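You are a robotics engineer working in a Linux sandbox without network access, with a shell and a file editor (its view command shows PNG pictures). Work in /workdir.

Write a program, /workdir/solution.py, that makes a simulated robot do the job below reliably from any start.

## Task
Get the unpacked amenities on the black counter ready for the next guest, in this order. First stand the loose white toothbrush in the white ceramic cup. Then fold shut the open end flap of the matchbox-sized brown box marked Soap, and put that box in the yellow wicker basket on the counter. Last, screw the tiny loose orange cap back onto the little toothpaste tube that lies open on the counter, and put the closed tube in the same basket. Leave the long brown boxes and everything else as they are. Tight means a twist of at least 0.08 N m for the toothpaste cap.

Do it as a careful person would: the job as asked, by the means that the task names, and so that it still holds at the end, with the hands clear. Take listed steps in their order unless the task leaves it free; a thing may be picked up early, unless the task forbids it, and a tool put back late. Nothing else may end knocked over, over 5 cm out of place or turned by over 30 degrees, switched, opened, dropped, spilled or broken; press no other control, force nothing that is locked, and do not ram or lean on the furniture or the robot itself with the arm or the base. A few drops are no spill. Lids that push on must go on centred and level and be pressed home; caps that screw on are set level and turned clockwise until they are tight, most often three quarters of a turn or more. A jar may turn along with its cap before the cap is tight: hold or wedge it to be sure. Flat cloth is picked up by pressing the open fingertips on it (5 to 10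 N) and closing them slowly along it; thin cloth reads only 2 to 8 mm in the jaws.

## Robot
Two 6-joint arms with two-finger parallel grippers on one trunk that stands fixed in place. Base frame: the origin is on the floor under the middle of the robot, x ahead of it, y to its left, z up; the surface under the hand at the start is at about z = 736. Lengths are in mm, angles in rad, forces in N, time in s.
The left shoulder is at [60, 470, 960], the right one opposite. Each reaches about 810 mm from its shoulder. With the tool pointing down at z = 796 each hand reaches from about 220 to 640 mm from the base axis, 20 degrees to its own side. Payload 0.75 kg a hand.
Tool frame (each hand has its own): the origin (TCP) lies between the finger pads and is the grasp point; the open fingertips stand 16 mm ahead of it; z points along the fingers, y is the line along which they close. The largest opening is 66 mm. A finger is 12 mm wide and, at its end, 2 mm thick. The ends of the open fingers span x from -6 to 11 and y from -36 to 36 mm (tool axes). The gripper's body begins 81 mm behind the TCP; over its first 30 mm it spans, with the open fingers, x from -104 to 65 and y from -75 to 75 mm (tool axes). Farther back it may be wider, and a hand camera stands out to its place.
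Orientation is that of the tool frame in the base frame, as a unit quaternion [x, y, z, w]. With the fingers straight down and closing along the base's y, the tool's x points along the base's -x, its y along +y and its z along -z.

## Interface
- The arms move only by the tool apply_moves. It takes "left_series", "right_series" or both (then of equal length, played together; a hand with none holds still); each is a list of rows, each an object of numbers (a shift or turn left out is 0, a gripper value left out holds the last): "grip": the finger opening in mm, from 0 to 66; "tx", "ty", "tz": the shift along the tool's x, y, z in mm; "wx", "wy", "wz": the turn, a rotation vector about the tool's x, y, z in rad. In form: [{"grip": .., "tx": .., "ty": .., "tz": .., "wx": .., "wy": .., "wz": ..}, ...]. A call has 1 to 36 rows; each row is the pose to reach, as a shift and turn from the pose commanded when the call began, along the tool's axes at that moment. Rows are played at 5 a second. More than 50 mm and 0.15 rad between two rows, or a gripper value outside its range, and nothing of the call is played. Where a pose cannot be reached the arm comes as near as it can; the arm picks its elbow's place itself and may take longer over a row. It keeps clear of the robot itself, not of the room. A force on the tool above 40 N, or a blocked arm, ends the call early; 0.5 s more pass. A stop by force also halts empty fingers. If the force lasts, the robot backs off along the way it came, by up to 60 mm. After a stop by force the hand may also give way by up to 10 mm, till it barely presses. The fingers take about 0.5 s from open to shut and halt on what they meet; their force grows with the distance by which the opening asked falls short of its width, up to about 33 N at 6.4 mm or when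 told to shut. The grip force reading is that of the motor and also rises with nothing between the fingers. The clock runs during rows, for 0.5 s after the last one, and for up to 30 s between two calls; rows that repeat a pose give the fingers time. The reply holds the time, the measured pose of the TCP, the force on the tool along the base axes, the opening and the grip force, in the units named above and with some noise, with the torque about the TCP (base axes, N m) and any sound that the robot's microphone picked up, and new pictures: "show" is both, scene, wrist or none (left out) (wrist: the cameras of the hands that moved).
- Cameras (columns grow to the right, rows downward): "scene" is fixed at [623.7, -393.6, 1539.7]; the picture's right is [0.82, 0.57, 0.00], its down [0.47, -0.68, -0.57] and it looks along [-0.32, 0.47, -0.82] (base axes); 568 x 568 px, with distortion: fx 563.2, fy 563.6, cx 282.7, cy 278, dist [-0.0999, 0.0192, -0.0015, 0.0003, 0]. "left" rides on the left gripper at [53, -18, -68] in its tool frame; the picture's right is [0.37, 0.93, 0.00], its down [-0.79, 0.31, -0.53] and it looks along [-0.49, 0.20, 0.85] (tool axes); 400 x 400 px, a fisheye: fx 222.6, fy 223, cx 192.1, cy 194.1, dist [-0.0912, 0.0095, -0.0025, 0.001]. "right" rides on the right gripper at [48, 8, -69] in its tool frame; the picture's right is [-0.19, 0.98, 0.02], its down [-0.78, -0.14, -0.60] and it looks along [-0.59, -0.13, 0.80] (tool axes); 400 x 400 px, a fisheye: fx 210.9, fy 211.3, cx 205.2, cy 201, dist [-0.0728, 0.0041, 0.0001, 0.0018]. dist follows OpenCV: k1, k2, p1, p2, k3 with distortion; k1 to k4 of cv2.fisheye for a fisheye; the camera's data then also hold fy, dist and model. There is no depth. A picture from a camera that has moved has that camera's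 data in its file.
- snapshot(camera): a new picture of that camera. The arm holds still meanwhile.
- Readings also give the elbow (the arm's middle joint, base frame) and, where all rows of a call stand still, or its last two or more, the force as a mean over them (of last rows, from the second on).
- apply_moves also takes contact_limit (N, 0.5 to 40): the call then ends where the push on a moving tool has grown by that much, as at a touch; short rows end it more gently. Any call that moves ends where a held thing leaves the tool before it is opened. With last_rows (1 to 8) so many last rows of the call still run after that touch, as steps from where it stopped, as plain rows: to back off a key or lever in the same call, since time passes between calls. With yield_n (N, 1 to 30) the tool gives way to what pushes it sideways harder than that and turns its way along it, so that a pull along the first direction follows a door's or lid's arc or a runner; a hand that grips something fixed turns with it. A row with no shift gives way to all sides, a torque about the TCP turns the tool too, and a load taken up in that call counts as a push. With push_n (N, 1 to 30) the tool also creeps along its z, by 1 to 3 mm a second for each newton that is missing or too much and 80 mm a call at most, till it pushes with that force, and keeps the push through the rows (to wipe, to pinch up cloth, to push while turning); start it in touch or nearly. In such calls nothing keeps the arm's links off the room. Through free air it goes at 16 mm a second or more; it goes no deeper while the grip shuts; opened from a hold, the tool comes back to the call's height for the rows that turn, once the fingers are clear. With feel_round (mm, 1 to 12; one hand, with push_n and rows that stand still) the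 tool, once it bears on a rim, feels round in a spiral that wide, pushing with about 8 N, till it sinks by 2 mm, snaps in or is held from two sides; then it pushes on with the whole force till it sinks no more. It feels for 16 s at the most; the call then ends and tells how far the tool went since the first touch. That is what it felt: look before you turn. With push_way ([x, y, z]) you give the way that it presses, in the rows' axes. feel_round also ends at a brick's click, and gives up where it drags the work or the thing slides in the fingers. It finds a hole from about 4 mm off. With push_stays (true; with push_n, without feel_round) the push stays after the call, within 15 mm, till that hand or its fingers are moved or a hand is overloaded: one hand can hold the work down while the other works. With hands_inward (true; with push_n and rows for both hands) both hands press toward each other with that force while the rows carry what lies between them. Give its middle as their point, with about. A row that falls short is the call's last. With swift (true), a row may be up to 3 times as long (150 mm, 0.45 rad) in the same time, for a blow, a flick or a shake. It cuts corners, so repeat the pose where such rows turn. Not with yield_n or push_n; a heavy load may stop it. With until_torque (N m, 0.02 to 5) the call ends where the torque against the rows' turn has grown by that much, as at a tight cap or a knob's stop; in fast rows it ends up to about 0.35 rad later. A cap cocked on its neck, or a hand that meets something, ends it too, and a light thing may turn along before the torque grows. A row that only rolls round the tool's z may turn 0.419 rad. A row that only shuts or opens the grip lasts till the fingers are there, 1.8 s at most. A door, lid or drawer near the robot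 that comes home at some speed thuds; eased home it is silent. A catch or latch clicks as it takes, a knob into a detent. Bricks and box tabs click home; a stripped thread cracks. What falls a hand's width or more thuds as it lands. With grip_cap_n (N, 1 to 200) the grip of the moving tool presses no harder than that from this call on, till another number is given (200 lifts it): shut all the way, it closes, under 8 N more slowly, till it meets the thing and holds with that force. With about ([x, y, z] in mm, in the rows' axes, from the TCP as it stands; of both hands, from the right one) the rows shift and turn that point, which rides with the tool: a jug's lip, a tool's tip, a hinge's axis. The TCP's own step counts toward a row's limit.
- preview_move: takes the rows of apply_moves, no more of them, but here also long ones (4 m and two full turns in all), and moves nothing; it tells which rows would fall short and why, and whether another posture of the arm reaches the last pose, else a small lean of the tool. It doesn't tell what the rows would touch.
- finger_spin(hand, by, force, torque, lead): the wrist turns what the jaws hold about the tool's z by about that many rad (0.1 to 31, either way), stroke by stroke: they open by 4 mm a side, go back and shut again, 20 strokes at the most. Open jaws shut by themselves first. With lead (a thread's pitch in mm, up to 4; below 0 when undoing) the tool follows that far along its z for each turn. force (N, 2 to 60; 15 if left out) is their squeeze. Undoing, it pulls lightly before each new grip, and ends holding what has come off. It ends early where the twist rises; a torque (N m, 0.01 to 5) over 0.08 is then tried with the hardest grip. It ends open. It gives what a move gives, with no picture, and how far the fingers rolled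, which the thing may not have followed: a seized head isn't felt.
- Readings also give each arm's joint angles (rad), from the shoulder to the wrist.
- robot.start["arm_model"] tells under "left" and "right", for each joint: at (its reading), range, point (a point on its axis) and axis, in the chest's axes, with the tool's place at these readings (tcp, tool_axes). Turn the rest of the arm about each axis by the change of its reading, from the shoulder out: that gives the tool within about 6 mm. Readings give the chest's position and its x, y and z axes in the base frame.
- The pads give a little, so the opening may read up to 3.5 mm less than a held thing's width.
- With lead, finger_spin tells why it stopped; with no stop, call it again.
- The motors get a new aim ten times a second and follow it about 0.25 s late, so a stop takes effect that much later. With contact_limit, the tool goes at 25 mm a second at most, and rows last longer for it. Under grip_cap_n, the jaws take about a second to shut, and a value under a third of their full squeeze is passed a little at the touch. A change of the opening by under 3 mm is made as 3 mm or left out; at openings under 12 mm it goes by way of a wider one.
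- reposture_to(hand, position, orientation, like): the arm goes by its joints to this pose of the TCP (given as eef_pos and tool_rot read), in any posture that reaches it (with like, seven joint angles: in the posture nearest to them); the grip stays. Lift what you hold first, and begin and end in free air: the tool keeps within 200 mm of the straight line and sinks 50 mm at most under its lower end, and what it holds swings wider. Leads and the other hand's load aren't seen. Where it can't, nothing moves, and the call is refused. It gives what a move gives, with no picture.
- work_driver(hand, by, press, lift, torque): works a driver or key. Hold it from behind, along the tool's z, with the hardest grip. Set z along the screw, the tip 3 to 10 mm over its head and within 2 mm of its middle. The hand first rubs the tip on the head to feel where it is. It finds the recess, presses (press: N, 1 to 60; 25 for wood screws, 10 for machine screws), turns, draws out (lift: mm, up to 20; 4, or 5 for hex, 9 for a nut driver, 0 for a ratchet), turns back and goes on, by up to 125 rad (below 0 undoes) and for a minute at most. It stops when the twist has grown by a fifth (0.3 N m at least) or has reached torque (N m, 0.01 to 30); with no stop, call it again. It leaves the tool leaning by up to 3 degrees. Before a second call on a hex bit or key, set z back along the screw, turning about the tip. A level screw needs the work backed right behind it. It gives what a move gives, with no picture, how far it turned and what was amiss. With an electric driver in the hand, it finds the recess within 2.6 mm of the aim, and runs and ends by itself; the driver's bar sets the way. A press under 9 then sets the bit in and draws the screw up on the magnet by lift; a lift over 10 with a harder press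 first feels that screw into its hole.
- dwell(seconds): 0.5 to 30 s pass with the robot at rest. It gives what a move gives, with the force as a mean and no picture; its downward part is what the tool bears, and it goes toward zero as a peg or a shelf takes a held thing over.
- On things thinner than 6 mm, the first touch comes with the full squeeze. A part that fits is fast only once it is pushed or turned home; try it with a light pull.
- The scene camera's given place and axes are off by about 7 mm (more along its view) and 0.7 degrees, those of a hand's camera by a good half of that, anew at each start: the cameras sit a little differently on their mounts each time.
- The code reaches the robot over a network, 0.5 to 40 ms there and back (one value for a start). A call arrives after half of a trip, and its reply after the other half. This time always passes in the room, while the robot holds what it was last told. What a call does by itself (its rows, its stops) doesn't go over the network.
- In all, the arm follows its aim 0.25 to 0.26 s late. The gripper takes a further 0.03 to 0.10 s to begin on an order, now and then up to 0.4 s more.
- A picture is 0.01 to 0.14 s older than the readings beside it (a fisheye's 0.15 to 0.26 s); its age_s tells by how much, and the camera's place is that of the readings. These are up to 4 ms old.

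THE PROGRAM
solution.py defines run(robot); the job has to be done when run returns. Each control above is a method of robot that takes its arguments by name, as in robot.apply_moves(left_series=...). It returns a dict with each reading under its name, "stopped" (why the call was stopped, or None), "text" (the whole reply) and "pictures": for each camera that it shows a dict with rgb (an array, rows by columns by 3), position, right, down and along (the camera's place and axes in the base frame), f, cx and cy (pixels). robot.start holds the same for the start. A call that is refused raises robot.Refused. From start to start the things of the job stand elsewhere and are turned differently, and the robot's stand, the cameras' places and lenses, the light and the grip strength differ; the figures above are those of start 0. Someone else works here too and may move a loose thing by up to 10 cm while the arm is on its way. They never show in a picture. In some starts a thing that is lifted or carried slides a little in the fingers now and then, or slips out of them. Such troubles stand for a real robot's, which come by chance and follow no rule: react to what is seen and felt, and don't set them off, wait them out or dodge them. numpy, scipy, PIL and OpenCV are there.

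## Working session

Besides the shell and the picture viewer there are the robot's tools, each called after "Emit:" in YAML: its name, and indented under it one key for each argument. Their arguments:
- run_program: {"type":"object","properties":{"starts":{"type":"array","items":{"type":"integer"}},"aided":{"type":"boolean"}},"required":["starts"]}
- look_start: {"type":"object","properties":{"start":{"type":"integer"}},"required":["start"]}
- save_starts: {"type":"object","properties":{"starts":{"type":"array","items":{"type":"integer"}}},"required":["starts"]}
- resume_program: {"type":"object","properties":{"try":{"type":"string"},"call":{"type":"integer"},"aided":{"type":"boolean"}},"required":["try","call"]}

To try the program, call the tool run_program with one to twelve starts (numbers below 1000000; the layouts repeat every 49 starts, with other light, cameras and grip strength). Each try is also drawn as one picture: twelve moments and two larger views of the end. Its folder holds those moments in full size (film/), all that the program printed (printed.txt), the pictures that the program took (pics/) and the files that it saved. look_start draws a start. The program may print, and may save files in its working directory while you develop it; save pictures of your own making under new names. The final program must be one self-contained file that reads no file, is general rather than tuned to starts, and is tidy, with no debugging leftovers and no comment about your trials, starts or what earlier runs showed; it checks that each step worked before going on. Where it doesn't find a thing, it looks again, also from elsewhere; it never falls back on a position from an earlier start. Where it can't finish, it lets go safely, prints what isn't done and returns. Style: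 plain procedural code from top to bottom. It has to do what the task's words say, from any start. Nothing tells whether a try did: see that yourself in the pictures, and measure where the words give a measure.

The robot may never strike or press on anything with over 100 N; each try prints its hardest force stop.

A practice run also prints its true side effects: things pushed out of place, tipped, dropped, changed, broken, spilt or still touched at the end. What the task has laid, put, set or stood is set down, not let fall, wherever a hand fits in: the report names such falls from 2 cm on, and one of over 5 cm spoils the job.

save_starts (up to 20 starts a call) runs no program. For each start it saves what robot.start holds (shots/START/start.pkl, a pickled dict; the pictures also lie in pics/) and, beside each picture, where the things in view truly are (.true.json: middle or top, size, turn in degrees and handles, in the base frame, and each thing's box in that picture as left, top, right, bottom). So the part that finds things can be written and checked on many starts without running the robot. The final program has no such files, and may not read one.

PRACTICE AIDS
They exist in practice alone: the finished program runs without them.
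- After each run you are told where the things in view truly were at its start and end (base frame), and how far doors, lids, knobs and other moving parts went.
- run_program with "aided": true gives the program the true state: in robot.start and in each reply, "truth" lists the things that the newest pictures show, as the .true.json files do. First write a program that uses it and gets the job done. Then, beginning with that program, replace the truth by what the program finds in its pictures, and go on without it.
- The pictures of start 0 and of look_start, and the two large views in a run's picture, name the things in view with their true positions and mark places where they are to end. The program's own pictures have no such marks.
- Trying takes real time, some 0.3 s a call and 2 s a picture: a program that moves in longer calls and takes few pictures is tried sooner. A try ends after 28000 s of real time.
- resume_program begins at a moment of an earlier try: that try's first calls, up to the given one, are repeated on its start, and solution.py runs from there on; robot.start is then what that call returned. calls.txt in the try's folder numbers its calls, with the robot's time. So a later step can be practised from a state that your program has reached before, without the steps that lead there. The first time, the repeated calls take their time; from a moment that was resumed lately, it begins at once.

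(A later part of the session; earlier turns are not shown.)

Emit:
run_program:
  starts: [236,141,20669,30073,40070,50067,60064,70062,80059,90057,100054,110051]

```text
start 236: the program ran to its end; ended at 527 s after 247 calls; force stops 0; side effects: none; picture: runs/067_start236/film.png
truly, at the start (base frame, mm): toothbrush middle [437.0, -206.0, 735.0], turned 23.0 degrees; toothbrush cup top [648.0, -206.0, 734.0], turned -70.0 degrees; right end flap middle [398.0, 94.0, 752.0], turned to 155.2 degrees (shut 0.0, open 165.0); soap box middle [400.0, 124.0, 736.0], turned -94.0 degrees; counter basket middle [556.0, -41.0, 763.0], turned 9.0 degrees; toothpaste tube middle [430.0, -87.0, 735.0], turned 4.0 degrees; left end flap middle [402.0, 149.0, 736.0], turned to -0.0 degrees (shut 0.0, open 165.0); toothpaste cap middle [399.0, -97.0, 734.0], turned -41.0 degrees; shampoo bottle cap middle [660.0, 202.0, 796.0], turned -33.0 degrees; toothbrush cup middle [648.0, -206.0, 778.0], turned -70.0 degrees; small shampoo bottle middle [660.0, 202.0, 764.0], turned -33.0 degrees; body wash bottle cap middle [671.0, 278.0, 796.0], turned -102.0 degrees; lotion bottle cap middle [644.0, 337.0, 796.0], turned -9.0 degrees
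truly, at the end (base frame, mm): toothbrush middle [663.0, -206.0, 814.0], turned -3.0 degrees; toothbrush cup top [648.0, -206.0, 734.0], turned -70.0 degrees; soap box middle [522.0, -52.0, 743.0], turned -57.0 degrees; counter basket middle [556.0, -40.0, 763.0], turned 9.0 degrees; toothpaste tube middle [565.0, -11.0, 742.0], turned -45.0 degrees; left end flap middle [509.0, -31.0, 743.0], turned to -0.0 degrees (shut 0.0, open 165.0); lotion bottle cap middle [644.0, 337.0, 796.0], turned -9.0 degrees; shampoo bottle cap middle [660.0, 202.0, 796.0], turned -33.0 degrees; toothpaste cap middle [542.0, -34.0, 742.0], turned -45.0 degrees; toothbrush cup middle [648.0, -206.0, 778.0], turned -70.0 degrees; body wash bottle cap middle [671.0, 278.0, 796.0], turned -102.0 degrees; small lotion bottle middle [644.0, 337.0, 764.0], turned -9.0 degrees; small shampoo bottle middle [660.0, 202.0, 764.0], turned -33.0 degrees; small body wash bottle middle [671.0, 278.0, 764.0], turned -102.0 degrees
truly, parts that move: right end flap turns from 0 (shut) to 165 (open) degrees: 155.2 at the start, -0 to 155.2 on the way, -0 at the end; left end flap turns from 0 (shut) to 165 (open) degrees: -0 at the start, -0 to -0 on the way, -0 at the end; left end flap turns from 0 (shut) to 165 (open) degrees: -0 at the start, -0 to -0 on the way, -0 at the end; left end flap turns from 0 (shut) to 165 (open) degrees: -0 at the start, -0 to -0 on the way, -0 at the end; right end flap turns from 0 (shut) to 165 (open) degrees: 155.2 at the start, 155.2 to 155.2 on the way, 155.2 at the end; right end flap turns from 0 (shut) to 165 (open) degrees: -0 at the start, -0 to -0 on the way, -0 at the end; spray bottle trigger turns from 0 (shut) to 20 (open) degrees: -0 at the start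, -0 to -0 on the way, -0 at the end; left end flap turns from 0 (shut) to 165 (open) degrees: -0 at the start, -0 to -0 on the way, -0 at the end
The toothbrush stands in the cup; the shut soap box and the closed tube lie in the basket.

start 141: the program ran to its end; ended at 542 s after 255 calls; force stops 0; side effects: none; picture: runs/067_start141/film.png
truly, at the start (base frame, mm): toothbrush middle [348.0, -266.0, 746.0], turned -147.0 degrees; toothbrush cup top [549.0, -301.0, 746.0], turned -76.0 degrees; right end flap middle [351.0, 31.0, 764.0], turned to 149.9 degrees (shut 0.0, open 165.0); soap box middle [361.0, 59.0, 748.0], turned -109.0 degrees; counter basket middle [499.0, -30.0, 775.0], turned 88.0 degrees; toothpaste tube middle [355.0, -133.0, 747.0], turned -4.0 degrees; soap bar middle [361.0, 59.0, 747.0], turned -109.0 degrees; toothpaste cap middle [317.0, -147.0, 746.0], turned -47.0 degrees; toothbrush cup middle [549.0, -301.0, 790.0], turned -76.0 degrees; shampoo bottle cap middle [619.0, 128.0, 808.0], turned -37.0 degrees; small shampoo bottle middle [619.0, 128.0, 776.0], turned -37.0 degrees; comb box middle [642.0, -330.0, 746.0], turned 84.0 degrees; body wash bottle cap middle [644.0, 177.0, 808.0], turned -123.0 degrees; spray bottle trigger middle [762.0, -126.0, 965.0], turned to -0.0 degrees (shut 0.0, open 20.0); small body wash bottle middle [644.0, 177.0, 776.0], turned -123.0 degrees; lotion bottle cap middle [642.0, 264.0, 808.0], turned -50.0 degrees
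truly, at the end (base frame, mm): toothbrush middle [564.0, -305.0, 828.0], turned 0.0 degrees; toothbrush cup top [549.0, -301.0, 746.0], turned -76.0 degrees; right end flap middle [513.0, -139.0, 755.0], turned to -0.0 degrees (shut 0.0, open 165.0); soap box middle [535.0, -126.0, 755.0], turned -150.0 degrees; counter basket middle [505.0, -116.0, 775.0], turned 88.0 degrees; toothpaste tube middle [474.0, -125.0, 754.0], turned 0.0 degrees; toothpaste cap middle [474.0, -157.0, 754.0], turned 0.0 degrees; toothbrush cup middle [549.0, -301.0, 790.0], turned -76.0 degrees; lotion bottle cap middle [642.0, 264.0, 808.0], turned -50.0 degrees; shampoo bottle cap middle [619.0, 128.0, 808.0], turned -37.0 degrees; body wash bottle cap middle [644.0, 177.0, 808.0], turned -123.0 degrees; small lotion bottle middle [642.0, 264.0, 776.0], turned -50.0 degrees; small shampoo bottle middle [619.0, 128.0, 776.0], turned -37.0 degrees; small body wash bottle middle [644.0, 177.0, 776.0], turned -123.0 degrees; comb box middle [642.0, -330.0, 746.0], turned 84.0 degrees
truly, parts that move: right end flap turns from 0 (shut) to 165 (open) degrees: 149.9 at the start, -0 to 149.9 on the way, -0 at the end; spray bottle trigger turns from 0 (shut) to 20 (open) degrees: -0 at the start, -0 to -0 on the way, -0 at the end; left end flap turns from 0 (shut) to 165 (open) degrees: -0 at the start, -0 to -0 on the way, -0 at the end; right end flap turns from 0 (shut) to 165 (open) degrees: -0 at the start, -0 to -0 on the way, -0 at the end; right end flap turns from 0 (shut) to 165 (open) degrees: -0 at the start, -0 to -0 on the way, -0 at the end; right end flap turns from 0 (shut) to 165 (open) degrees: -0 at the start, -0 to -0 on the way, -0 at the end; right end flap turns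 from 0 (shut) to 165 (open) degrees: -0 at the start, -0 to -0 on the way, -0 at the end; right end flap turns from 0 (shut) to 165 (open) degrees: -0 at the start, -0 to -0 on the way, -0 at the end
The toothbrush stands in the cup; the shut soap box and the closed tube lie in the basket.

start 20669: the program ran to its end; ended at 525 s after 249 calls; force stops 0; side effects: none; picture: runs/067_start20669/film.png
truly, at the start (base frame, mm): toothbrush middle [437.0, -206.0, 735.0], turned 23.0 degrees; toothbrush cup top [648.0, -206.0, 734.0], turned -70.0 degrees; right end flap middle [398.0, 94.0, 752.0], turned to 155.2 degrees (shut 0.0, open 165.0); soap box middle [400.0, 124.0, 736.0], turned -94.0 degrees; counter basket middle [556.0, -41.0, 763.0], turned 9.0 degrees; toothpaste tube middle [430.0, -87.0, 735.0], turned 4.0 degrees; toothpaste cap middle [399.0, -97.0, 734.0], turned -41.0 degrees; toothbrush cup middle [648.0, -206.0, 778.0], turned -70.0 degrees; shampoo bottle cap middle [660.0, 202.0, 796.0], turned -33.0 degrees; small shampoo bottle middle [660.0, 202.0, 764.0], turned -33.0 degrees; body wash bottle cap middle [671.0, 278.0, 796.0], turned -102.0 degrees
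truly, at the end (base frame, mm): toothbrush middle [663.0, -209.0, 814.0], turned -5.0 degrees; toothbrush cup top [648.0, -206.0, 734.0], turned -70.0 degrees; right end flap middle [533.0, -76.0, 743.0], turned to -0.0 degrees (shut 0.0, open 165.0); soap box middle [526.0, -52.0, 743.0], turned -75.0 degrees; counter basket middle [556.0, -41.0, 763.0], turned 9.0 degrees; toothpaste tube middle [587.0, -24.0, 742.0], turned -72.0 degrees; lotion bottle cap middle [644.0, 337.0, 796.0], turned -9.0 degrees; left end flap middle [520.0, -28.0, 743.0], turned to -0.0 degrees (shut 0.0, open 165.0); shampoo bottle cap middle [660.0, 202.0, 796.0], turned -33.0 degrees; toothbrush cup middle [648.0, -206.0, 778.0], turned -70.0 degrees; body wash bottle cap middle [671.0, 278.0, 796.0], turned -102.0 degrees; toothpaste cap middle [556.0, -34.0, 742.0], turned -72.0 degrees; small lotion bottle middle [644.0, 337.0, 764.0], turned -9.0 degrees; small shampoo bottle middle [660.0, 202.0, 764.0], turned -33.0 degrees; small body wash bottle middle [671.0, 278.0, 764.0], turned -102.0 degrees
truly, parts that move: right end flap turns from 0 (shut) to 165 (open) degrees: 155.2 at the start, -0 to 155.2 on the way, -0 at the end; left end flap turns from 0 (shut) to 165 (open) degrees: -0 at the start, -0 to -0 on the way, -0 at the end; left end flap turns from 0 (shut) to 165 (open) degrees: -0 at the start, -0 to -0 on the way, -0 at the end; left end flap turns from 0 (shut) to 165 (open) degrees: -0 at the start, -0 to -0 on the way, -0 at the end; left end flap turns from 0 (shut) to 165 (open) degrees: -0 at the start, -0 to -0 on the way, -0 at the end; spray bottle trigger turns from 0 (shut) to 20 (open) degrees: -0 at the start, -0 to -0 on the way, -0 at the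 end; right cabinet door turns from 0 (shut) to 100 (open) degrees: 0 at the start, 0 to 0 on the way, 0 at the end; left end flap turns from 0 (shut) to 165 (open) degrees: -0 at the start, -0 to -0 on the way, -0 at the end
The toothbrush stands in the cup; the shut soap box and the closed tube lie in the basket.

start 30073: the program ran to its end; ended at 438 s after 208 calls; force stops 0; side effects: none; picture: runs/067_start30073/film.png
truly, at the start (base frame, mm): toothbrush middle [423.0, -142.0, 751.0], turned -6.0 degrees; right end flap middle [357.0, 147.0, 769.0], turned to 155.9 degrees (shut 0.0, open 165.0); soap box middle [351.0, 176.0, 753.0], turned -78.0 degrees; counter basket middle [552.0, 78.0, 780.0], turned 41.0 degrees; toothpaste tube middle [372.0, -29.0, 751.0], turned 1.0 degrees; soap bar middle [351.0, 176.0, 752.0], turned -78.0 degrees; toothpaste cap middle [333.0, -38.0, 750.0], turned -129.0 degrees; toothbrush cup middle [588.0, -182.0, 795.0], turned -82.0 degrees; shampoo bottle cap middle [625.0, 235.0, 813.0], turned -52.0 degrees; body wash bottle cap middle [620.0, 317.0, 813.0], turned -42.0 degrees; small shampoo bottle middle [625.0, 235.0, 781.0], turned -52.0 degrees; lotion bottle cap middle [605.0, 373.0, 813.0], turned -17.0 degrees; small body wash bottle middle [620.0, 317.0, 781.0], turned -42.0 degrees; small lotion bottle middle [605.0, 373.0, 781.0], turned -17.0 degrees
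truly, at the end (base frame, mm): toothbrush middle [603.0, -186.0, 832.0], turned -1.0 degrees; toothbrush cup top [588.0, -182.0, 751.0], turned -82.0 degrees; right end flap middle [503.0, 70.0, 759.0], turned to -0.0 degrees (shut 0.0, open 165.0); soap box middle [521.0, 88.0, 760.0], turned -135.0 degrees; counter basket middle [552.0, 78.0, 780.0], turned 41.0 degrees; toothpaste tube middle [583.0, 106.0, 758.0], turned 45.0 degrees; toothbrush cup middle [588.0, -182.0, 795.0], turned -82.0 degrees; shampoo bottle cap middle [625.0, 235.0, 813.0], turned -52.0 degrees; body wash bottle cap middle [620.0, 317.0, 813.0], turned -42.0 degrees; lotion bottle cap middle [605.0, 373.0, 813.0], turned -17.0 degrees; small shampoo bottle middle [625.0, 235.0, 781.0], turned -52.0 degrees; small body wash bottle middle [620.0, 317.0, 781.0], turned -42.0 degrees; small lotion bottle middle [605.0, 373.0, 781.0], turned -17.0 degrees; small steel bin middle [612.0, -426.0, 837.0], turned -89.0 degrees; toothpaste cap middle [606.0, 83.0, 758.0], turned 45.0 degrees
truly, parts that move: right end flap turns from 0 (shut) to 165 (open) degrees: 155.9 at the start, -0 to 155.9 on the way, -0 at the end; left end flap turns from 0 (shut) to 165 (open) degrees: -0 at the start, -0 to -0 on the way, -0 at the end; left end flap turns from 0 (shut) to 165 (open) degrees: -0 at the start, -0 to -0 on the way, -0 at the end; left end flap turns from 0 (shut) to 165 (open) degrees: -0 at the start, -0 to -0 on the way, -0 at the end; right end flap turns from 0 (shut) to 165 (open) degrees: 155.9 at the start, 155.9 to 155.9 on the way, 155.9 at the end; right end flap turns from 0 (shut) to 165 (open) degrees: -0 at the start, -0 to -0 on the way, -0 at the end; right end flap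 turns from 0 (shut) to 165 (open) degrees: -0 at the start, -0 to -0 on the way, -0 at the end; spray bottle trigger turns from 0 (shut) to 20 (open) degrees: -0 at the start, -0 to -0 on the way, -0 at the end
Trouble: the brush is no longer under the hand
The toothbrush stands in the cup; the shut soap box and the closed tube lie in the basket.

start 40070: the program ran to its end; ended at 464 s after 211 calls; force stops 0; side effects: none; picture: runs/067_start40070/film.png
truly, at the start (base frame, mm): toothbrush middle [371.0, -150.0, 737.0], turned 16.0 degrees; toothbrush cup top [623.0, -158.0, 737.0], turned -93.0 degrees; right end flap middle [389.0, 132.0, 751.0], turned to 122.1 degrees (shut 0.0, open 165.0); soap box middle [395.0, 165.0, 739.0], turned -101.0 degrees; counter basket middle [606.0, 43.0, 766.0], turned -174.0 degrees; toothpaste tube middle [417.0, -27.0, 737.0], turned 2.0 degrees; toothpaste cap middle [384.0, -59.0, 736.0], turned -79.0 degrees; shampoo bottle cap middle [652.0, 250.0, 799.0], turned -25.0 degrees; small shampoo bottle middle [652.0, 250.0, 767.0], turned -25.0 degrees; body wash bottle cap middle [676.0, 315.0, 799.0], turned -113.0 degrees; toothbrush cup middle [623.0, -158.0, 781.0], turned -93.0 degrees; lotion bottle cap middle [662.0, 380.0, 799.0], turned -96.0 degrees; small body wash bottle middle [676.0, 315.0, 767.0], turned -113.0 degrees; small lotion bottle middle [662.0, 380.0, 767.0], turned -96.0 degrees
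truly, at the end (base frame, mm): toothbrush middle [638.0, -159.0, 816.0], turned -6.0 degrees; toothbrush cup top [623.0, -158.0, 737.0], turned -93.0 degrees; right end flap middle [568.0, 29.0, 745.0], turned to -0.0 degrees (shut 0.0, open 165.0); soap box middle [575.0, 53.0, 746.0], turned -108.0 degrees; counter basket middle [606.0, 43.0, 766.0], turned -174.0 degrees; toothpaste tube middle [626.0, 21.0, 744.0], turned -105.0 degrees; toothbrush cup middle [623.0, -158.0, 781.0], turned -93.0 degrees; shampoo bottle cap middle [652.0, 250.0, 799.0], turned -25.0 degrees; small shampoo bottle middle [652.0, 250.0, 767.0], turned -25.0 degrees; body wash bottle cap middle [676.0, 315.0, 799.0], turned -113.0 degrees; small steel bin middle [623.0, -457.0, 811.0], turned -131.0 degrees; lotion bottle cap middle [662.0, 380.0, 799.0], turned -96.0 degrees; top drawer middle [474.0, -270.0, 591.0], slid to 0.0 (shut 0.0, open 380.0); toothpaste cap middle [595.0, 29.0, 744.0], turned -105.0 degrees
truly, parts that move: right end flap turns from 0 (shut) to 165 (open) degrees: 122.1 at the start, -0 to 122.1 on the way, -0 at the end; left end flap turns from 0 (shut) to 165 (open) degrees: -0 at the start, -0 to -0 on the way, -0 at the end; right end flap turns from 0 (shut) to 165 (open) degrees: 122.1 at the start, 122.1 to 122.1 on the way, 122.1 at the end; right end flap turns from 0 (shut) to 165 (open) degrees: -0 at the start, -0 to -0 on the way, -0 at the end; top drawer slides from 0 (shut) to 380 (open) mm: 0 at the start, 0 to 0 on the way, 0 at the end; left end flap turns from 0 (shut) to 165 (open) degrees: -0 at the start, -0 to -0 on the way, -0 at the end; left end flap turns from 0 (shut) to 165 (open) degrees: -0 at the start, -0 to -0 on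 the way, -0 at the end; spray bottle trigger turns from 0 (shut) to 20 (open) degrees: -0 at the start, -0 to -0 on the way, -0 at the end
The toothbrush stands in the cup; the shut soap box and the closed tube lie in the basket.

start 50067: the program ran to its end; ended at 448 s after 214 calls; force stops 0; side effects: none; picture: runs/067_start50067/film.png
truly, at the start (base frame, mm): toothbrush middle [460.0, -147.0, 750.0], turned 157.0 degrees; toothbrush cup top [624.0, -214.0, 750.0], turned -108.0 degrees; right end flap middle [400.0, 93.0, 764.0], turned to 120.1 degrees (shut 0.0, open 165.0); soap box middle [391.0, 125.0, 752.0], turned -74.0 degrees; counter basket middle [602.0, 11.0, 779.0], turned -87.0 degrees; toothpaste tube middle [396.0, -65.0, 750.0], turned 2.0 degrees; toothpaste cap middle [360.0, -93.0, 749.0], turned -60.0 degrees; left end flap middle [384.0, 150.0, 752.0], turned to -0.0 degrees (shut 0.0, open 165.0); toothbrush cup middle [624.0, -214.0, 794.0], turned -108.0 degrees
truly, at the end (base frame, mm): toothbrush middle [639.0, -217.0, 830.0], turned -8.0 degrees; toothbrush cup top [624.0, -214.0, 750.0], turned -108.0 degrees; soap box middle [591.0, 36.0, 759.0], turned -150.0 degrees; counter basket middle [602.0, 11.0, 779.0], turned -87.0 degrees; toothpaste tube middle [584.0, -12.0, 759.0], turned -118.0 degrees; toothbrush cup middle [624.0, -214.0, 794.0], turned -108.0 degrees; lotion bottle cap middle [629.0, 344.0, 812.0], turned -70.0 degrees; body wash bottle cap middle [648.0, 290.0, 812.0], turned -38.0 degrees; shampoo bottle cap middle [660.0, 219.0, 812.0], turned -121.0 degrees; small lotion bottle middle [629.0, 344.0, 780.0], turned -70.0 degrees; small body wash bottle middle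 [648.0, 290.0, 780.0], turned -38.0 degrees; toothpaste cap middle [570.0, -39.0, 757.0], turned -27.0 degrees; small shampoo bottle middle [660.0, 219.0, 780.0], turned -121.0 degrees
truly, parts that move: right end flap turns from 0 (shut) to 165 (open) degrees: 120.1 at the start, -0 to 120.1 on the way, -0 at the end; left end flap turns from 0 (shut) to 165 (open) degrees: -0 at the start, -0 to -0 on the way, -0 at the end; right end flap turns from 0 (shut) to 165 (open) degrees: 120.1 at the start, 120.1 to 120.1 on the way, 120.1 at the end; left end flap turns from 0 (shut) to 165 (open) degrees: -0 at the start, -0 to -0 on the way, -0 at the end; left end flap turns from 0 (shut) to 165 (open) degrees: -0 at the start, -0 to -0 on the way, -0 at the end; right end flap turns from 0 (shut) to 165 (open) degrees: -0 at the start, -0 to -0 on the way, -0 at the end; spray bottle trigger turns from 0 (shut) to 20 (open) degrees: -0 at the start, -0 to -0 on the way, -0 at the end; left end flap turns from 0 (shut) to 165 (open) degrees: -0 at the start, -0 to -0 on the way, -0 at the end
The toothbrush stands in the cup; the shut soap box and the closed tube lie in the basket.

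start 60064: the program ran to its end; ended at 410 s after 188 calls; force stops 0; side effects: none; picture: runs/067_start60064/film.png
truly, at the start (base frame, mm): toothbrush middle [462.0, -148.0, 736.0], turned -172.0 degrees; toothbrush cup top [604.0, -221.0, 736.0], turned -109.0 degrees; right end flap middle [367.0, 96.0, 750.0], turned to 123.3 degrees (shut 0.0, open 165.0); soap box middle [375.0, 128.0, 738.0], turned -105.0 degrees; counter basket middle [579.0, 16.0, 765.0], turned -109.0 degrees; toothpaste tube middle [389.0, -83.0, 736.0], turned 1.0 degrees; toothpaste cap middle [361.0, -113.0, 735.0], turned -36.0 degrees; left end flap middle [381.0, 153.0, 737.0], turned to -0.0 degrees (shut 0.0, open 165.0); toothbrush cup middle [604.0, -221.0, 780.0], turned -109.0 degrees
truly, at the end (base frame, mm): toothbrush middle [619.0, -225.0, 815.0], turned -17.0 degrees; toothbrush cup top [604.0, -221.0, 736.0], turned -109.0 degrees; right end flap middle [556.0, 22.0, 744.0], turned to -0.0 degrees (shut 0.0, open 165.0); soap box middle [569.0, 44.0, 745.0], turned -121.0 degrees; counter basket middle [579.0, 16.0, 765.0], turned -109.0 degrees; toothpaste tube middle [565.0, -21.0, 743.0], turned 57.0 degrees; toothbrush cup middle [604.0, -221.0, 780.0], turned -109.0 degrees; lotion bottle cap middle [635.0, 323.0, 798.0], turned -100.0 degrees; body wash bottle cap middle [646.0, 250.0, 798.0], turned -120.0 degrees; shampoo bottle cap middle [643.0, 181.0, 798.0], turned -123.0 degrees; small lotion bottle middle [635.0, 323.0, 766.0], turned -100.0 degrees; small body wash bottle middle [646.0, 250.0, 766.0], turned -120.0 degrees; left end flap middle [582.0, 66.0, 744.0], turned to -0.0 degrees (shut 0.0, open 165.0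); small shampoo bottle middle [643.0, 181.0, 766.0], turned -123.0 degrees; toothpaste cap middle [591.0, -38.0, 743.0], turned 57.0 degrees; small steel bin middle [624.0, -484.0, 819.0], turned -89.0 degrees
truly, parts that move: right end flap turns from 0 (shut) to 165 (open) degrees: 123.3 at the start, -0 to 123.3 on the way, -0 at the end; left end flap turns from 0 (shut) to 165 (open) degrees: -0 at the start, -0 to -0 on the way, -0 at the end; right end flap turns from 0 (shut) to 165 (open) degrees: 123.3 at the start, 123.3 to 123.3 on the way, 123.3 at the end; left end flap turns from 0 (shut) to 165 (open) degrees: -0 at the start, -0 to -0 on the way, -0 at the end; left end flap turns from 0 (shut) to 165 (open) degrees: -0 at the start, -0 to -0 on the way, -0 at the end; right end flap turns from 0 (shut) to 165 (open) degrees: -0 at the start, -0 to -0 on the way, -0 at the end; spray bottle trigger turns from 0 (shut) to 20 (open) degrees: -0 at the start, -0 to -0 on the way, -0 at the end; left end flap turns from 0 (shut) to 165 (open) degrees: -0 at the start, -0 to -0 on the way, -0 at the end
The toothbrush stands in the cup; the shut soap box and the closed tube lie in the basket.

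start 70062: the program ran to its end; ended at 435 s after 200 calls; force stops 0; side effects: none; picture: runs/067_start70062/film.png
truly, at the start (base frame, mm): toothbrush middle [364.0, -133.0, 740.0], turned 179.0 degrees; right end flap middle [333.0, 116.0, 758.0], turned to 163.4 degrees (shut 0.0, open 165.0); soap box middle [338.0, 144.0, 742.0], turned -101.0 degrees; counter basket middle [554.0, 29.0, 769.0], turned -91.0 degrees; toothpaste tube middle [372.0, -64.0, 740.0], turned 4.0 degrees; soap bar middle [338.0, 144.0, 741.0], turned -101.0 degrees; toothpaste cap middle [338.0, -75.0, 739.0], turned -90.0 degrees; toothbrush cup middle [599.0, -192.0, 784.0], turned -76.0 degrees; shampoo bottle cap middle [617.0, 233.0, 802.0], turned -117.0 degrees; small steel bin middle [591.0, -419.0, 815.0], turned -102.0 degrees; body wash bottle cap middle [614.0, 298.0, 802.0], turned -84.0 degrees; small shampoo bottle middle [617.0, 233.0, 770.0], turned -117.0 degrees; lotion bottle cap middle [595.0, 355.0, 802.0], turned -103.0 degrees; comb box middle [682.0, -225.0, 739.0], turned 92.0 degrees; small body wash bottle middle [614.0, 298.0, 770.0], turned -84.0 degrees; small lotion bottle middle [595.0, 355.0, 770.0], turned -103.0 degrees
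truly, at the end (base frame, mm): toothbrush middle [614.0, -192.0, 820.0], turned 4.0 degrees; toothbrush cup top [599.0, -192.0, 740.0], turned -76.0 degrees; soap box middle [545.0, 55.0, 749.0], turned 15.0 degrees; counter basket middle [554.0, 29.0, 769.0], turned -91.0 degrees; toothpaste tube middle [531.0, 8.0, 747.0], turned 76.0 degrees; lotion bottle cap middle [595.0, 355.0, 802.0], turned -103.0 degrees; toothbrush cup middle [599.0, -192.0, 784.0], turned -76.0 degrees; body wash bottle cap middle [614.0, 298.0, 802.0], turned -84.0 degrees; shampoo bottle cap middle [617.0, 233.0, 802.0], turned -117.0 degrees; small steel bin middle [591.0, -419.0, 815.0], turned -102.0 degrees; small lotion bottle middle [595.0, 355.0, 770.0], turned -103.0 degrees; left end flap middle [520.0, 49.0, 748.0], turned to -0.0 degrees (shut 0.0, open 165.0); small body wash bottle middle [614.0, 298.0, 770.0], turned -84.0 degrees; small shampoo bottle middle [617.0, 233.0, 770.0], turned -117.0 degrees; top drawer middle [436.0, -305.0, 594.0], slid to 0.0 (shut 0.0, open 380.0); toothpaste cap middle [562.0, 0.0, 747.0], turned 76.0 degrees
truly, parts that move: right end flap turns from 0 (shut) to 165 (open) degrees: 163.4 at the start, -0 to 163.4 on the way, -0 at the end; top drawer slides from 0 (shut) to 380 (open) mm: 0 at the start, 0 to 0 on the way, 0 at the end; left end flap turns from 0 (shut) to 165 (open) degrees: -0 at the start, -0 to -0 on the way, -0 at the end; left end flap turns from 0 (shut) to 165 (open) degrees: -0 at the start, -0 to -0 on the way, -0 at the end; left end flap turns from 0 (shut) to 165 (open) degrees: -0 at the start, -0 to -0 on the way, -0 at the end; left end flap turns from 0 (shut) to 165 (open) degrees: -0 at the start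, -0 to -0 on the way, -0 at the end; left end flap turns from 0 (shut) to 165 (open) degrees: -0 at the start, -0 to -0 on the way, -0 at the end; middle drawer slides from 0 (shut) to 380 (open) mm: 0 at the start, 0 to 0 on the way, 0 at the end
The toothbrush stands in the cup; the shut soap box and the closed tube lie in the basket.

start 80059: the program ran to its end; ended at 446 s after 211 calls; force stops 0; side effects: none; picture: runs/067_start80059/film.png
truly, at the start (base frame, mm): toothbrush middle [405.0, -140.0, 735.0], turned 29.0 degrees; toothbrush cup top [616.0, -167.0, 735.0], turned -80.0 degrees; right end flap middle [380.0, 149.0, 753.0], turned to 151.4 degrees (shut 0.0, open 165.0); soap box middle [379.0, 179.0, 737.0], turned -89.0 degrees; counter basket middle [599.0, 69.0, 764.0], turned -171.0 degrees; toothpaste tube middle [399.0, -29.0, 736.0], turned 6.0 degrees; toothpaste cap middle [360.0, -50.0, 735.0], turned -61.0 degrees; left end flap middle [378.0, 204.0, 737.0], turned to -0.0 degrees (shut 0.0, open 165.0); toothbrush cup middle [616.0, -167.0, 779.0], turned -80.0 degrees; shampoo bottle cap middle [618.0, 265.0, 797.0], turned -114.0 degrees; small shampoo bottle middle [618.0, 265.0, 765.0], turned -114.0 degrees
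truly, at the end (base frame, mm): toothbrush middle [632.0, -167.0, 815.0], turned -4.0 degrees; toothbrush cup top [616.0, -167.0, 735.0], turned -80.0 degrees; soap box middle [568.0, 77.0, 744.0], turned -106.0 degrees; counter basket middle [599.0, 69.0, 764.0], turned -171.0 degrees; toothpaste tube middle [617.0, 46.0, 743.0], turned -121.0 degrees; shampoo bottle cap middle [618.0, 265.0, 797.0], turned -114.0 degrees; lotion bottle cap middle [601.0, 391.0, 797.0], turned -34.0 degrees; toothbrush cup middle [616.0, -167.0, 779.0], turned -80.0 degrees; small shampoo bottle middle [618.0, 265.0, 765.0], turned -114.0 degrees; left end flap middle [575.0, 101.0, 744.0], turned to -0.0 degrees (shut 0.0, open 165.0); small lotion bottle middle [601.0, 391.0, 765.0], turned -34.0 degrees; body wash bottle cap middle [646.0, 329.0, 797.0], turned -76.0 degrees; small body wash bottle middle [646.0, 329.0, 765.0], turned -76.0 degrees; toothpaste cap middle [590.0, 62.0, 743.0], turned -121.0 degrees
truly, parts that move: right end flap turns from 0 (shut) to 165 (open) degrees: 151.4 at the start, -0 to 151.4 on the way, -0 at the end; left end flap turns from 0 (shut) to 165 (open) degrees: -0 at the start, -0 to -0 on the way, -0 at the end; right end flap turns from 0 (shut) to 165 (open) degrees: 151.4 at the start, 151.4 to 151.4 on the way, 151.4 at the end; left end flap turns from 0 (shut) to 165 (open) degrees: -0 at the start, -0 to -0 on the way, -0 at the end; left end flap turns from 0 (shut) to 165 (open) degrees: -0 at the start, -0 to -0 on the way, -0 at the end; right end flap turns from 0 (shut) to 165 (open) degrees: -0 at the start, -0 to -0 on the way, -0 at the end; spray bottle trigger turns from 0 (shut) to 20 (open) degrees: -0 at the start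, -0 to -0 on the way, -0 at the end; left end flap turns from 0 (shut) to 165 (open) degrees: -0 at the start, -0 to -0 on the way, -0 at the end
The toothbrush stands in the cup; the shut soap box and the closed tube lie in the basket.

start 90057: the program ran to its end; ended at 567 s after 262 calls; force stops 0; side effects: none; picture: runs/067_start90057/film.png
truly, at the start (base frame, mm): toothbrush middle [464.0, -209.0, 747.0], turned 95.0 degrees; toothbrush cup top [609.0, -253.0, 747.0], turned -94.0 degrees; right end flap middle [417.0, 100.0, 764.0], turned to 153.1 degrees (shut 0.0, open 165.0); soap box middle [413.0, 129.0, 749.0], turned -83.0 degrees; counter basket middle [612.0, -18.0, 776.0], turned -12.0 degrees; toothpaste tube middle [408.0, -73.0, 747.0], turned -7.0 degrees; toothpaste cap middle [365.0, -79.0, 746.0], turned -136.0 degrees; toothbrush cup middle [609.0, -253.0, 791.0], turned -94.0 degrees; shampoo bottle cap middle [686.0, 161.0, 809.0], turned -147.0 degrees; small shampoo bottle middle [686.0, 161.0, 777.0], turned -147.0 degrees
truly, at the end (base frame, mm): toothbrush middle [625.0, -253.0, 827.0], turned 1.0 degrees; toothbrush cup top [609.0, -253.0, 747.0], turned -94.0 degrees; right end flap middle [609.0, -70.0, 755.0], turned to -0.0 degrees (shut 0.0, open 165.0); soap box middle [622.0, -48.0, 756.0], turned -121.0 degrees; counter basket middle [612.0, -18.0, 776.0], turned -12.0 degrees; toothpaste tube middle [588.0, -12.0, 754.0], turned -42.0 degrees; toothbrush cup middle [609.0, -253.0, 791.0], turned -94.0 degrees; toothpaste cap middle [566.0, -35.0, 754.0], turned 138.0 degrees; small steel bin middle [587.0, -500.0, 820.0], turned -97.0 degrees; top drawer middle [426.0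, -322.0, 601.0], slid to 0.0 (shut 0.0, open 380.0); shampoo bottle cap middle [686.0, 161.0, 809.0], turned -147.0 degrees
truly, parts that move: right end flap turns from 0 (shut) to 165 (open) degrees: 153.1 at the start, -0 to 153.1 on the way, -0 at the end; right end flap turns from 0 (shut) to 165 (open) degrees: 153.1 at the start, 153.1 to 153.1 on the way, 153.1 at the end; left end flap turns from 0 (shut) to 165 (open) degrees: -0 at the start, -0 to -0 on the way, -0 at the end; right end flap turns from 0 (shut) to 165 (open) degrees: -0 at the start, -0 to -0 on the way, -0 at the end; left end flap turns from 0 (shut) to 165 (open) degrees: -0 at the start, -0 to -0 on the way, -0 at the end; left end flap turns from 0 (shut) to 165 (open) degrees: -0 at the start, -0 to -0 on the way, -0 at the end; top drawer slides from 0 (shut) to 380 (open) mm: 0 at the start, 0 to 0 on the way, 0 at the end; middle drawer slides from 0 (shut) to 380 (open) mm: 0 at the start, 0 to 0 on the way, 0 at the end
Trouble: the brush is no longer under the hand
The toothbrush stands in the cup; the shut soap box and the closed tube lie in the basket.

start 100054: the program ran to its end; ended at 468 s after 215 calls; force stops 0; side effects: none; picture: runs/067_start100054/film.png
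truly, at the start (base frame, mm): toothbrush middle [467.0, -169.0, 735.0], turned 22.0 degrees; toothbrush cup top [626.0, -199.0, 735.0], turned -71.0 degrees; right end flap middle [394.0, 106.0, 751.0], turned to 137.4 degrees (shut 0.0, open 165.0); soap box middle [388.0, 137.0, 737.0], turned -80.0 degrees; counter basket middle [568.0, 36.0, 764.0], turned 173.0 degrees; toothpaste tube middle [408.0, -63.0, 736.0], turned 5.0 degrees; toothpaste cap middle [368.0, -84.0, 735.0], turned -93.0 degrees; toothbrush cup middle [626.0, -199.0, 779.0], turned -71.0 degrees
truly, at the end (base frame, mm): toothbrush middle [642.0, -200.0, 815.0], turned -4.0 degrees; toothbrush cup top [626.0, -199.0, 735.0], turned -71.0 degrees; right end flap middle [530.0, 21.0, 744.0], turned to -0.0 degrees (shut 0.0, open 165.0); soap box middle [538.0, 45.0, 744.0], turned -107.0 degrees; counter basket middle [568.0, 36.0, 764.0], turned 173.0 degrees; toothpaste tube middle [586.0, 5.0, 743.0], turned -126.0 degrees; toothbrush cup middle [626.0, -199.0, 779.0], turned -71.0 degrees; lotion bottle cap middle [632.0, 354.0, 797.0], turned -84.0 degrees; body wash bottle cap middle [650.0, 284.0, 797.0], turned -62.0 degrees; shampoo bottle cap middle [656.0, 225.0, 797.0], turned -102.0 degrees; small lotion bottle middle [632.0, 354.0, 765.0], turned -84.0 degrees; small body wash bottle middle [650.0, 284.0, 765.0], turned -62.0 degrees; toothpaste cap middle [559.0, 24.0, 743.0], turned -126.0 degrees; small shampoo bottle middle [656.0, 225.0, 765.0], turned -102.0 degrees
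truly, parts that move: right end flap turns from 0 (shut) to 165 (open) degrees: 137.4 at the start, -0 to 137.4 on the way, -0 at the end; left end flap turns from 0 (shut) to 165 (open) degrees: -0 at the start, -0 to -0 on the way, -0 at the end; left end flap turns from 0 (shut) to 165 (open) degrees: -0 at the start, -0 to -0 on the way, -0 at the end; left end flap turns from 0 (shut) to 165 (open) degrees: -0 at the start, -0 to -0 on the way, -0 at the end; right end flap turns from 0 (shut) to 165 (open) degrees: 137.4 at the start, 137.4 to 137.4 on the way, 137.4 at the end; right end flap turns from 0 (shut) to 165 (open) degrees: -0 at the start, -0 to -0 on the way, -0 at the end; spray bottle trigger turns from 0 (shut) to 20 (open) degrees: -0 at the start, -0 to -0 on the way, -0 at the end; right cabinet door turns from 0 (shut) to 100 (open) degrees: 0 at the start, 0 to 0 on the way, 0 at the end
The toothbrush stands in the cup; the shut soap box and the closed tube lie in the basket.

start 110051: the program ran to its end; ended at 414 s after 191 calls; force stops 0; side effects: none; picture: runs/067_start110051/film.png
truly, at the start (base frame, mm): toothbrush middle [417.0, -164.0, 746.0], turned 97.0 degrees; right end flap middle [343.0, 143.0, 764.0], turned to 159.8 degrees (shut 0.0, open 165.0); soap box middle [331.0, 169.0, 748.0], turned -65.0 degrees; counter basket middle [527.0, 103.0, 775.0], turned -175.0 degrees; toothpaste tube middle [354.0, -28.0, 746.0], turned 6.0 degrees; toothpaste cap middle [314.0, -52.0, 745.0], turned -102.0 degrees; soap bar middle [331.0, 169.0, 747.0], turned -65.0 degrees; shampoo bottle cap middle [579.0, 256.0, 808.0], turned -64.0 degrees; toothbrush cup middle [584.0, -149.0, 790.0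], turned -102.0 degrees; body wash bottle cap middle [585.0, 323.0, 808.0], turned -29.0 degrees; small shampoo bottle middle [579.0, 256.0, 776.0], turned -64.0 degrees; lotion bottle cap middle [573.0, 395.0, 808.0], turned -12.0 degrees; small body wash bottle middle [585.0, 323.0, 776.0], turned -29.0 degrees
truly, at the end (base frame, mm): toothbrush middle [600.0, -150.0, 827.0], turned 5.0 degrees; toothbrush cup top [584.0, -149.0, 746.0], turned -102.0 degrees; right end flap middle [495.0, 86.0, 754.0], turned to -0.0 degrees (shut 0.0, open 165.0); soap box middle [495.0, 112.0, 755.0], turned -90.0 degrees; counter basket middle [527.0, 103.0, 775.0], turned -175.0 degrees; toothpaste tube middle [542.0, 121.0, 753.0], turned 17.0 degrees; left end flap middle [495.0, 137.0, 754.0], turned to -0.0 degrees (shut 0.0, open 165.0); shampoo bottle cap middle [579.0, 256.0, 808.0], turned -64.0 degrees; body wash bottle cap middle [585.0, 323.0, 808.0], turned -29.0 degrees; toothbrush cup middle [584.0, -149.0, 790.0], turned -102.0 degrees; lotion bottle cap middle [573.0, 395.0, 808.0], turned -12.0 degrees; small shampoo bottle middle [579.0, 256.0, 776.0], turned -64.0 degrees; small body wash bottle middle [585.0, 323.0, 776.0], turned -29.0 degrees; small lotion bottle middle [573.0, 395.0, 776.0], turned -12.0 degrees; toothpaste cap middle [551.0, 93.0, 753.0], turned 17.0 degrees; small steel bin middle [624.0, -408.0, 821.0], turned -84.0 degrees
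truly, parts that move: right end flap turns from 0 (shut) to 165 (open) degrees: 159.8 at the start, -0 to 159.8 on the way, -0 at the end; left end flap turns from 0 (shut) to 165 (open) degrees: -0 at the start, -0 to -0 on the way, -0 at the end; left end flap turns from 0 (shut) to 165 (open) degrees: -0 at the start, -0 to -0 on the way, -0 at the end; left end flap turns from 0 (shut) to 165 (open) degrees: -0 at the start, -0 to -0 on the way, -0 at the end; left end flap turns from 0 (shut) to 165 (open) degrees: -0 at the start, -0 to -0 on the way, -0 at the end; right end flap turns from 0 (shut) to 165 (open) degrees: 159.8 at the start, 159.8 to 159.8 on the way, 159.8 at the end; right end flap turns from 0 (shut) to 165 (open) degrees: -0 at the start, -0 to -0 on the way, -0 at the end; left end flap turns from 0 (shut) to 165 (open) degrees: -0 at the start, -0 to -0 on the way, -0 at the end
Trouble: the brush is no longer under the hand
The toothbrush stands in the cup; the shut soap box and the closed tube lie in the basket.
```

```bash
cd /workdir && cmp solution.py /tmp/final_v3.py && echo same && wc -l solution.py && python3 -m py_compile solution.py && grep -nE "open\(|np\.load|pickle|imwrite|truth|\.save" solution.py; ls runs | tail -16; ls runs/067_start30073 runs/067_start30073/pics | head -60; for s in 30073 90057 110051 141; do echo "== $s"; cat runs/067_start$s/printed.txt; done
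```

```text
same
1751 solution.py
065_start80010
065_start90008
065_start92
066_start97
067_start100054
067_start110051
067_start141
067_start20669
067_start236
067_start30073
067_start40070
067_start50067
067_start60064
067_start70062
067_start80059
067_start90057
runs/067_start30073:
calls.txt
film
film.png
pics
printed.txt
solution.py

runs/067_start30073/pics:
000_left.json
000_left.png
000_right.json
000_right.png
000_scene.json
000_scene.png
001_left.json
001_left.png
001_right.json
001_right.png
002_left.json
002_left.png
002_right.json
002_right.png
004_left.json
004_left.png
004_right.json
004_right.png
005_left.json
005_left.png
005_right.json
005_right.png
007_left.json
007_left.png
007_right.json
007_right.png
008_left.json
008_left.png
008_right.json
008_right.png
010_left.json
010_left.png
010_right.json
010_right.png
011_left.json
011_left.png
011_right.json
011_right.png
014_left.json
014_left.png
014_right.json
014_right.png
016_left.json
016_left.png
016_right.json
016_right.png
017_left.json
017_left.png
017_right.json
017_right.png
017_scene.json
== 30073
Trouble: the brush is no longer under the hand
The toothbrush stands in the cup; the shut soap box and the closed tube lie in the basket.
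== 90057
Trouble: the brush is no longer under the hand
The toothbrush stands in the cup; the shut soap box and the closed tube lie in the basket.
== 110051
Trouble: the brush is no longer under the hand
The toothbrush stands in the cup; the shut soap box and the closed tube lie in the basket.
== 141
The toothbrush stands in the cup; the shut soap box and the closed tube lie in the basket.
```

```bash
cd /workdir && grep -n "no longer under the hand" -B25 -A12 solution.py | head -150; grep -niE "#.*(start|trial|run |earlier|practice|debug)" solution.py | head -20
```

```text
1210-            return hand, aim
1211-        take_stock(last_views())
1212-    raise Trouble("the %s does not stay in its place" % name)
1213-
1214-
1215-def hover_over(name, grasp_plan):
1216-    """Brings the open hand over a thing. Returns the hand and the hold."""
1217-    def plan():
1218-        _, hand, hold = grasp_plan()
1219-        if hand is None:
1220-            raise Trouble("no hand can get at the " + name)
1221-        return hand, shifted(W["pose"][name] @ inverse(hold), EZ * 70), hold
1222-
1223-    return hover(name, plan, 10)
1224-
1225-
1226-def come_down(hand, name, hold, heights):
1227-    """Lowers the hand to a thing in steps, and aims anew from pictures while the fingers do not hide it."""
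1228-    for height in heights:
1229-        before = W["pose"][name]
1230-        slide(hand, shifted(before @ inverse(hold), EZ * height), step=4 + height / 5,
1231-              grip=OPEN[name] if height < 30 else None, show="wrist" if height > 15 else "none")
1232-        views = nearest_views(last_views(), placed(before, corners_of(name)), 1)
1233-        if views and not refine(name, [before], views, (3, 1.5, 1), 0.35 if name == "brush" else 0.45):
1234-            if not find_again(name, glance()) or moved(name, before) > 10:
1235:                raise Trouble("the %s is no longer under the hand" % name)
1236-
1237-
1238-def lift(hand, name, hold):
1239-    W["held"][hand], W["hold"][hand] = name, frame((inverse(tool(hand)) @ W["pose"][name])[:3, 3] * (1, 0, 1), hold[:3, :3])
1240-    confirm_hold(hand)
1241-    W["lifted"].add(name)
1242-    slide(hand, shifted(tool(hand), EZ * 60))
1243-    confirm_hold(hand)
1244-
1245-
1246-def take(name, plan):
1247-    hand, hold = hover_over(name, plan)
```

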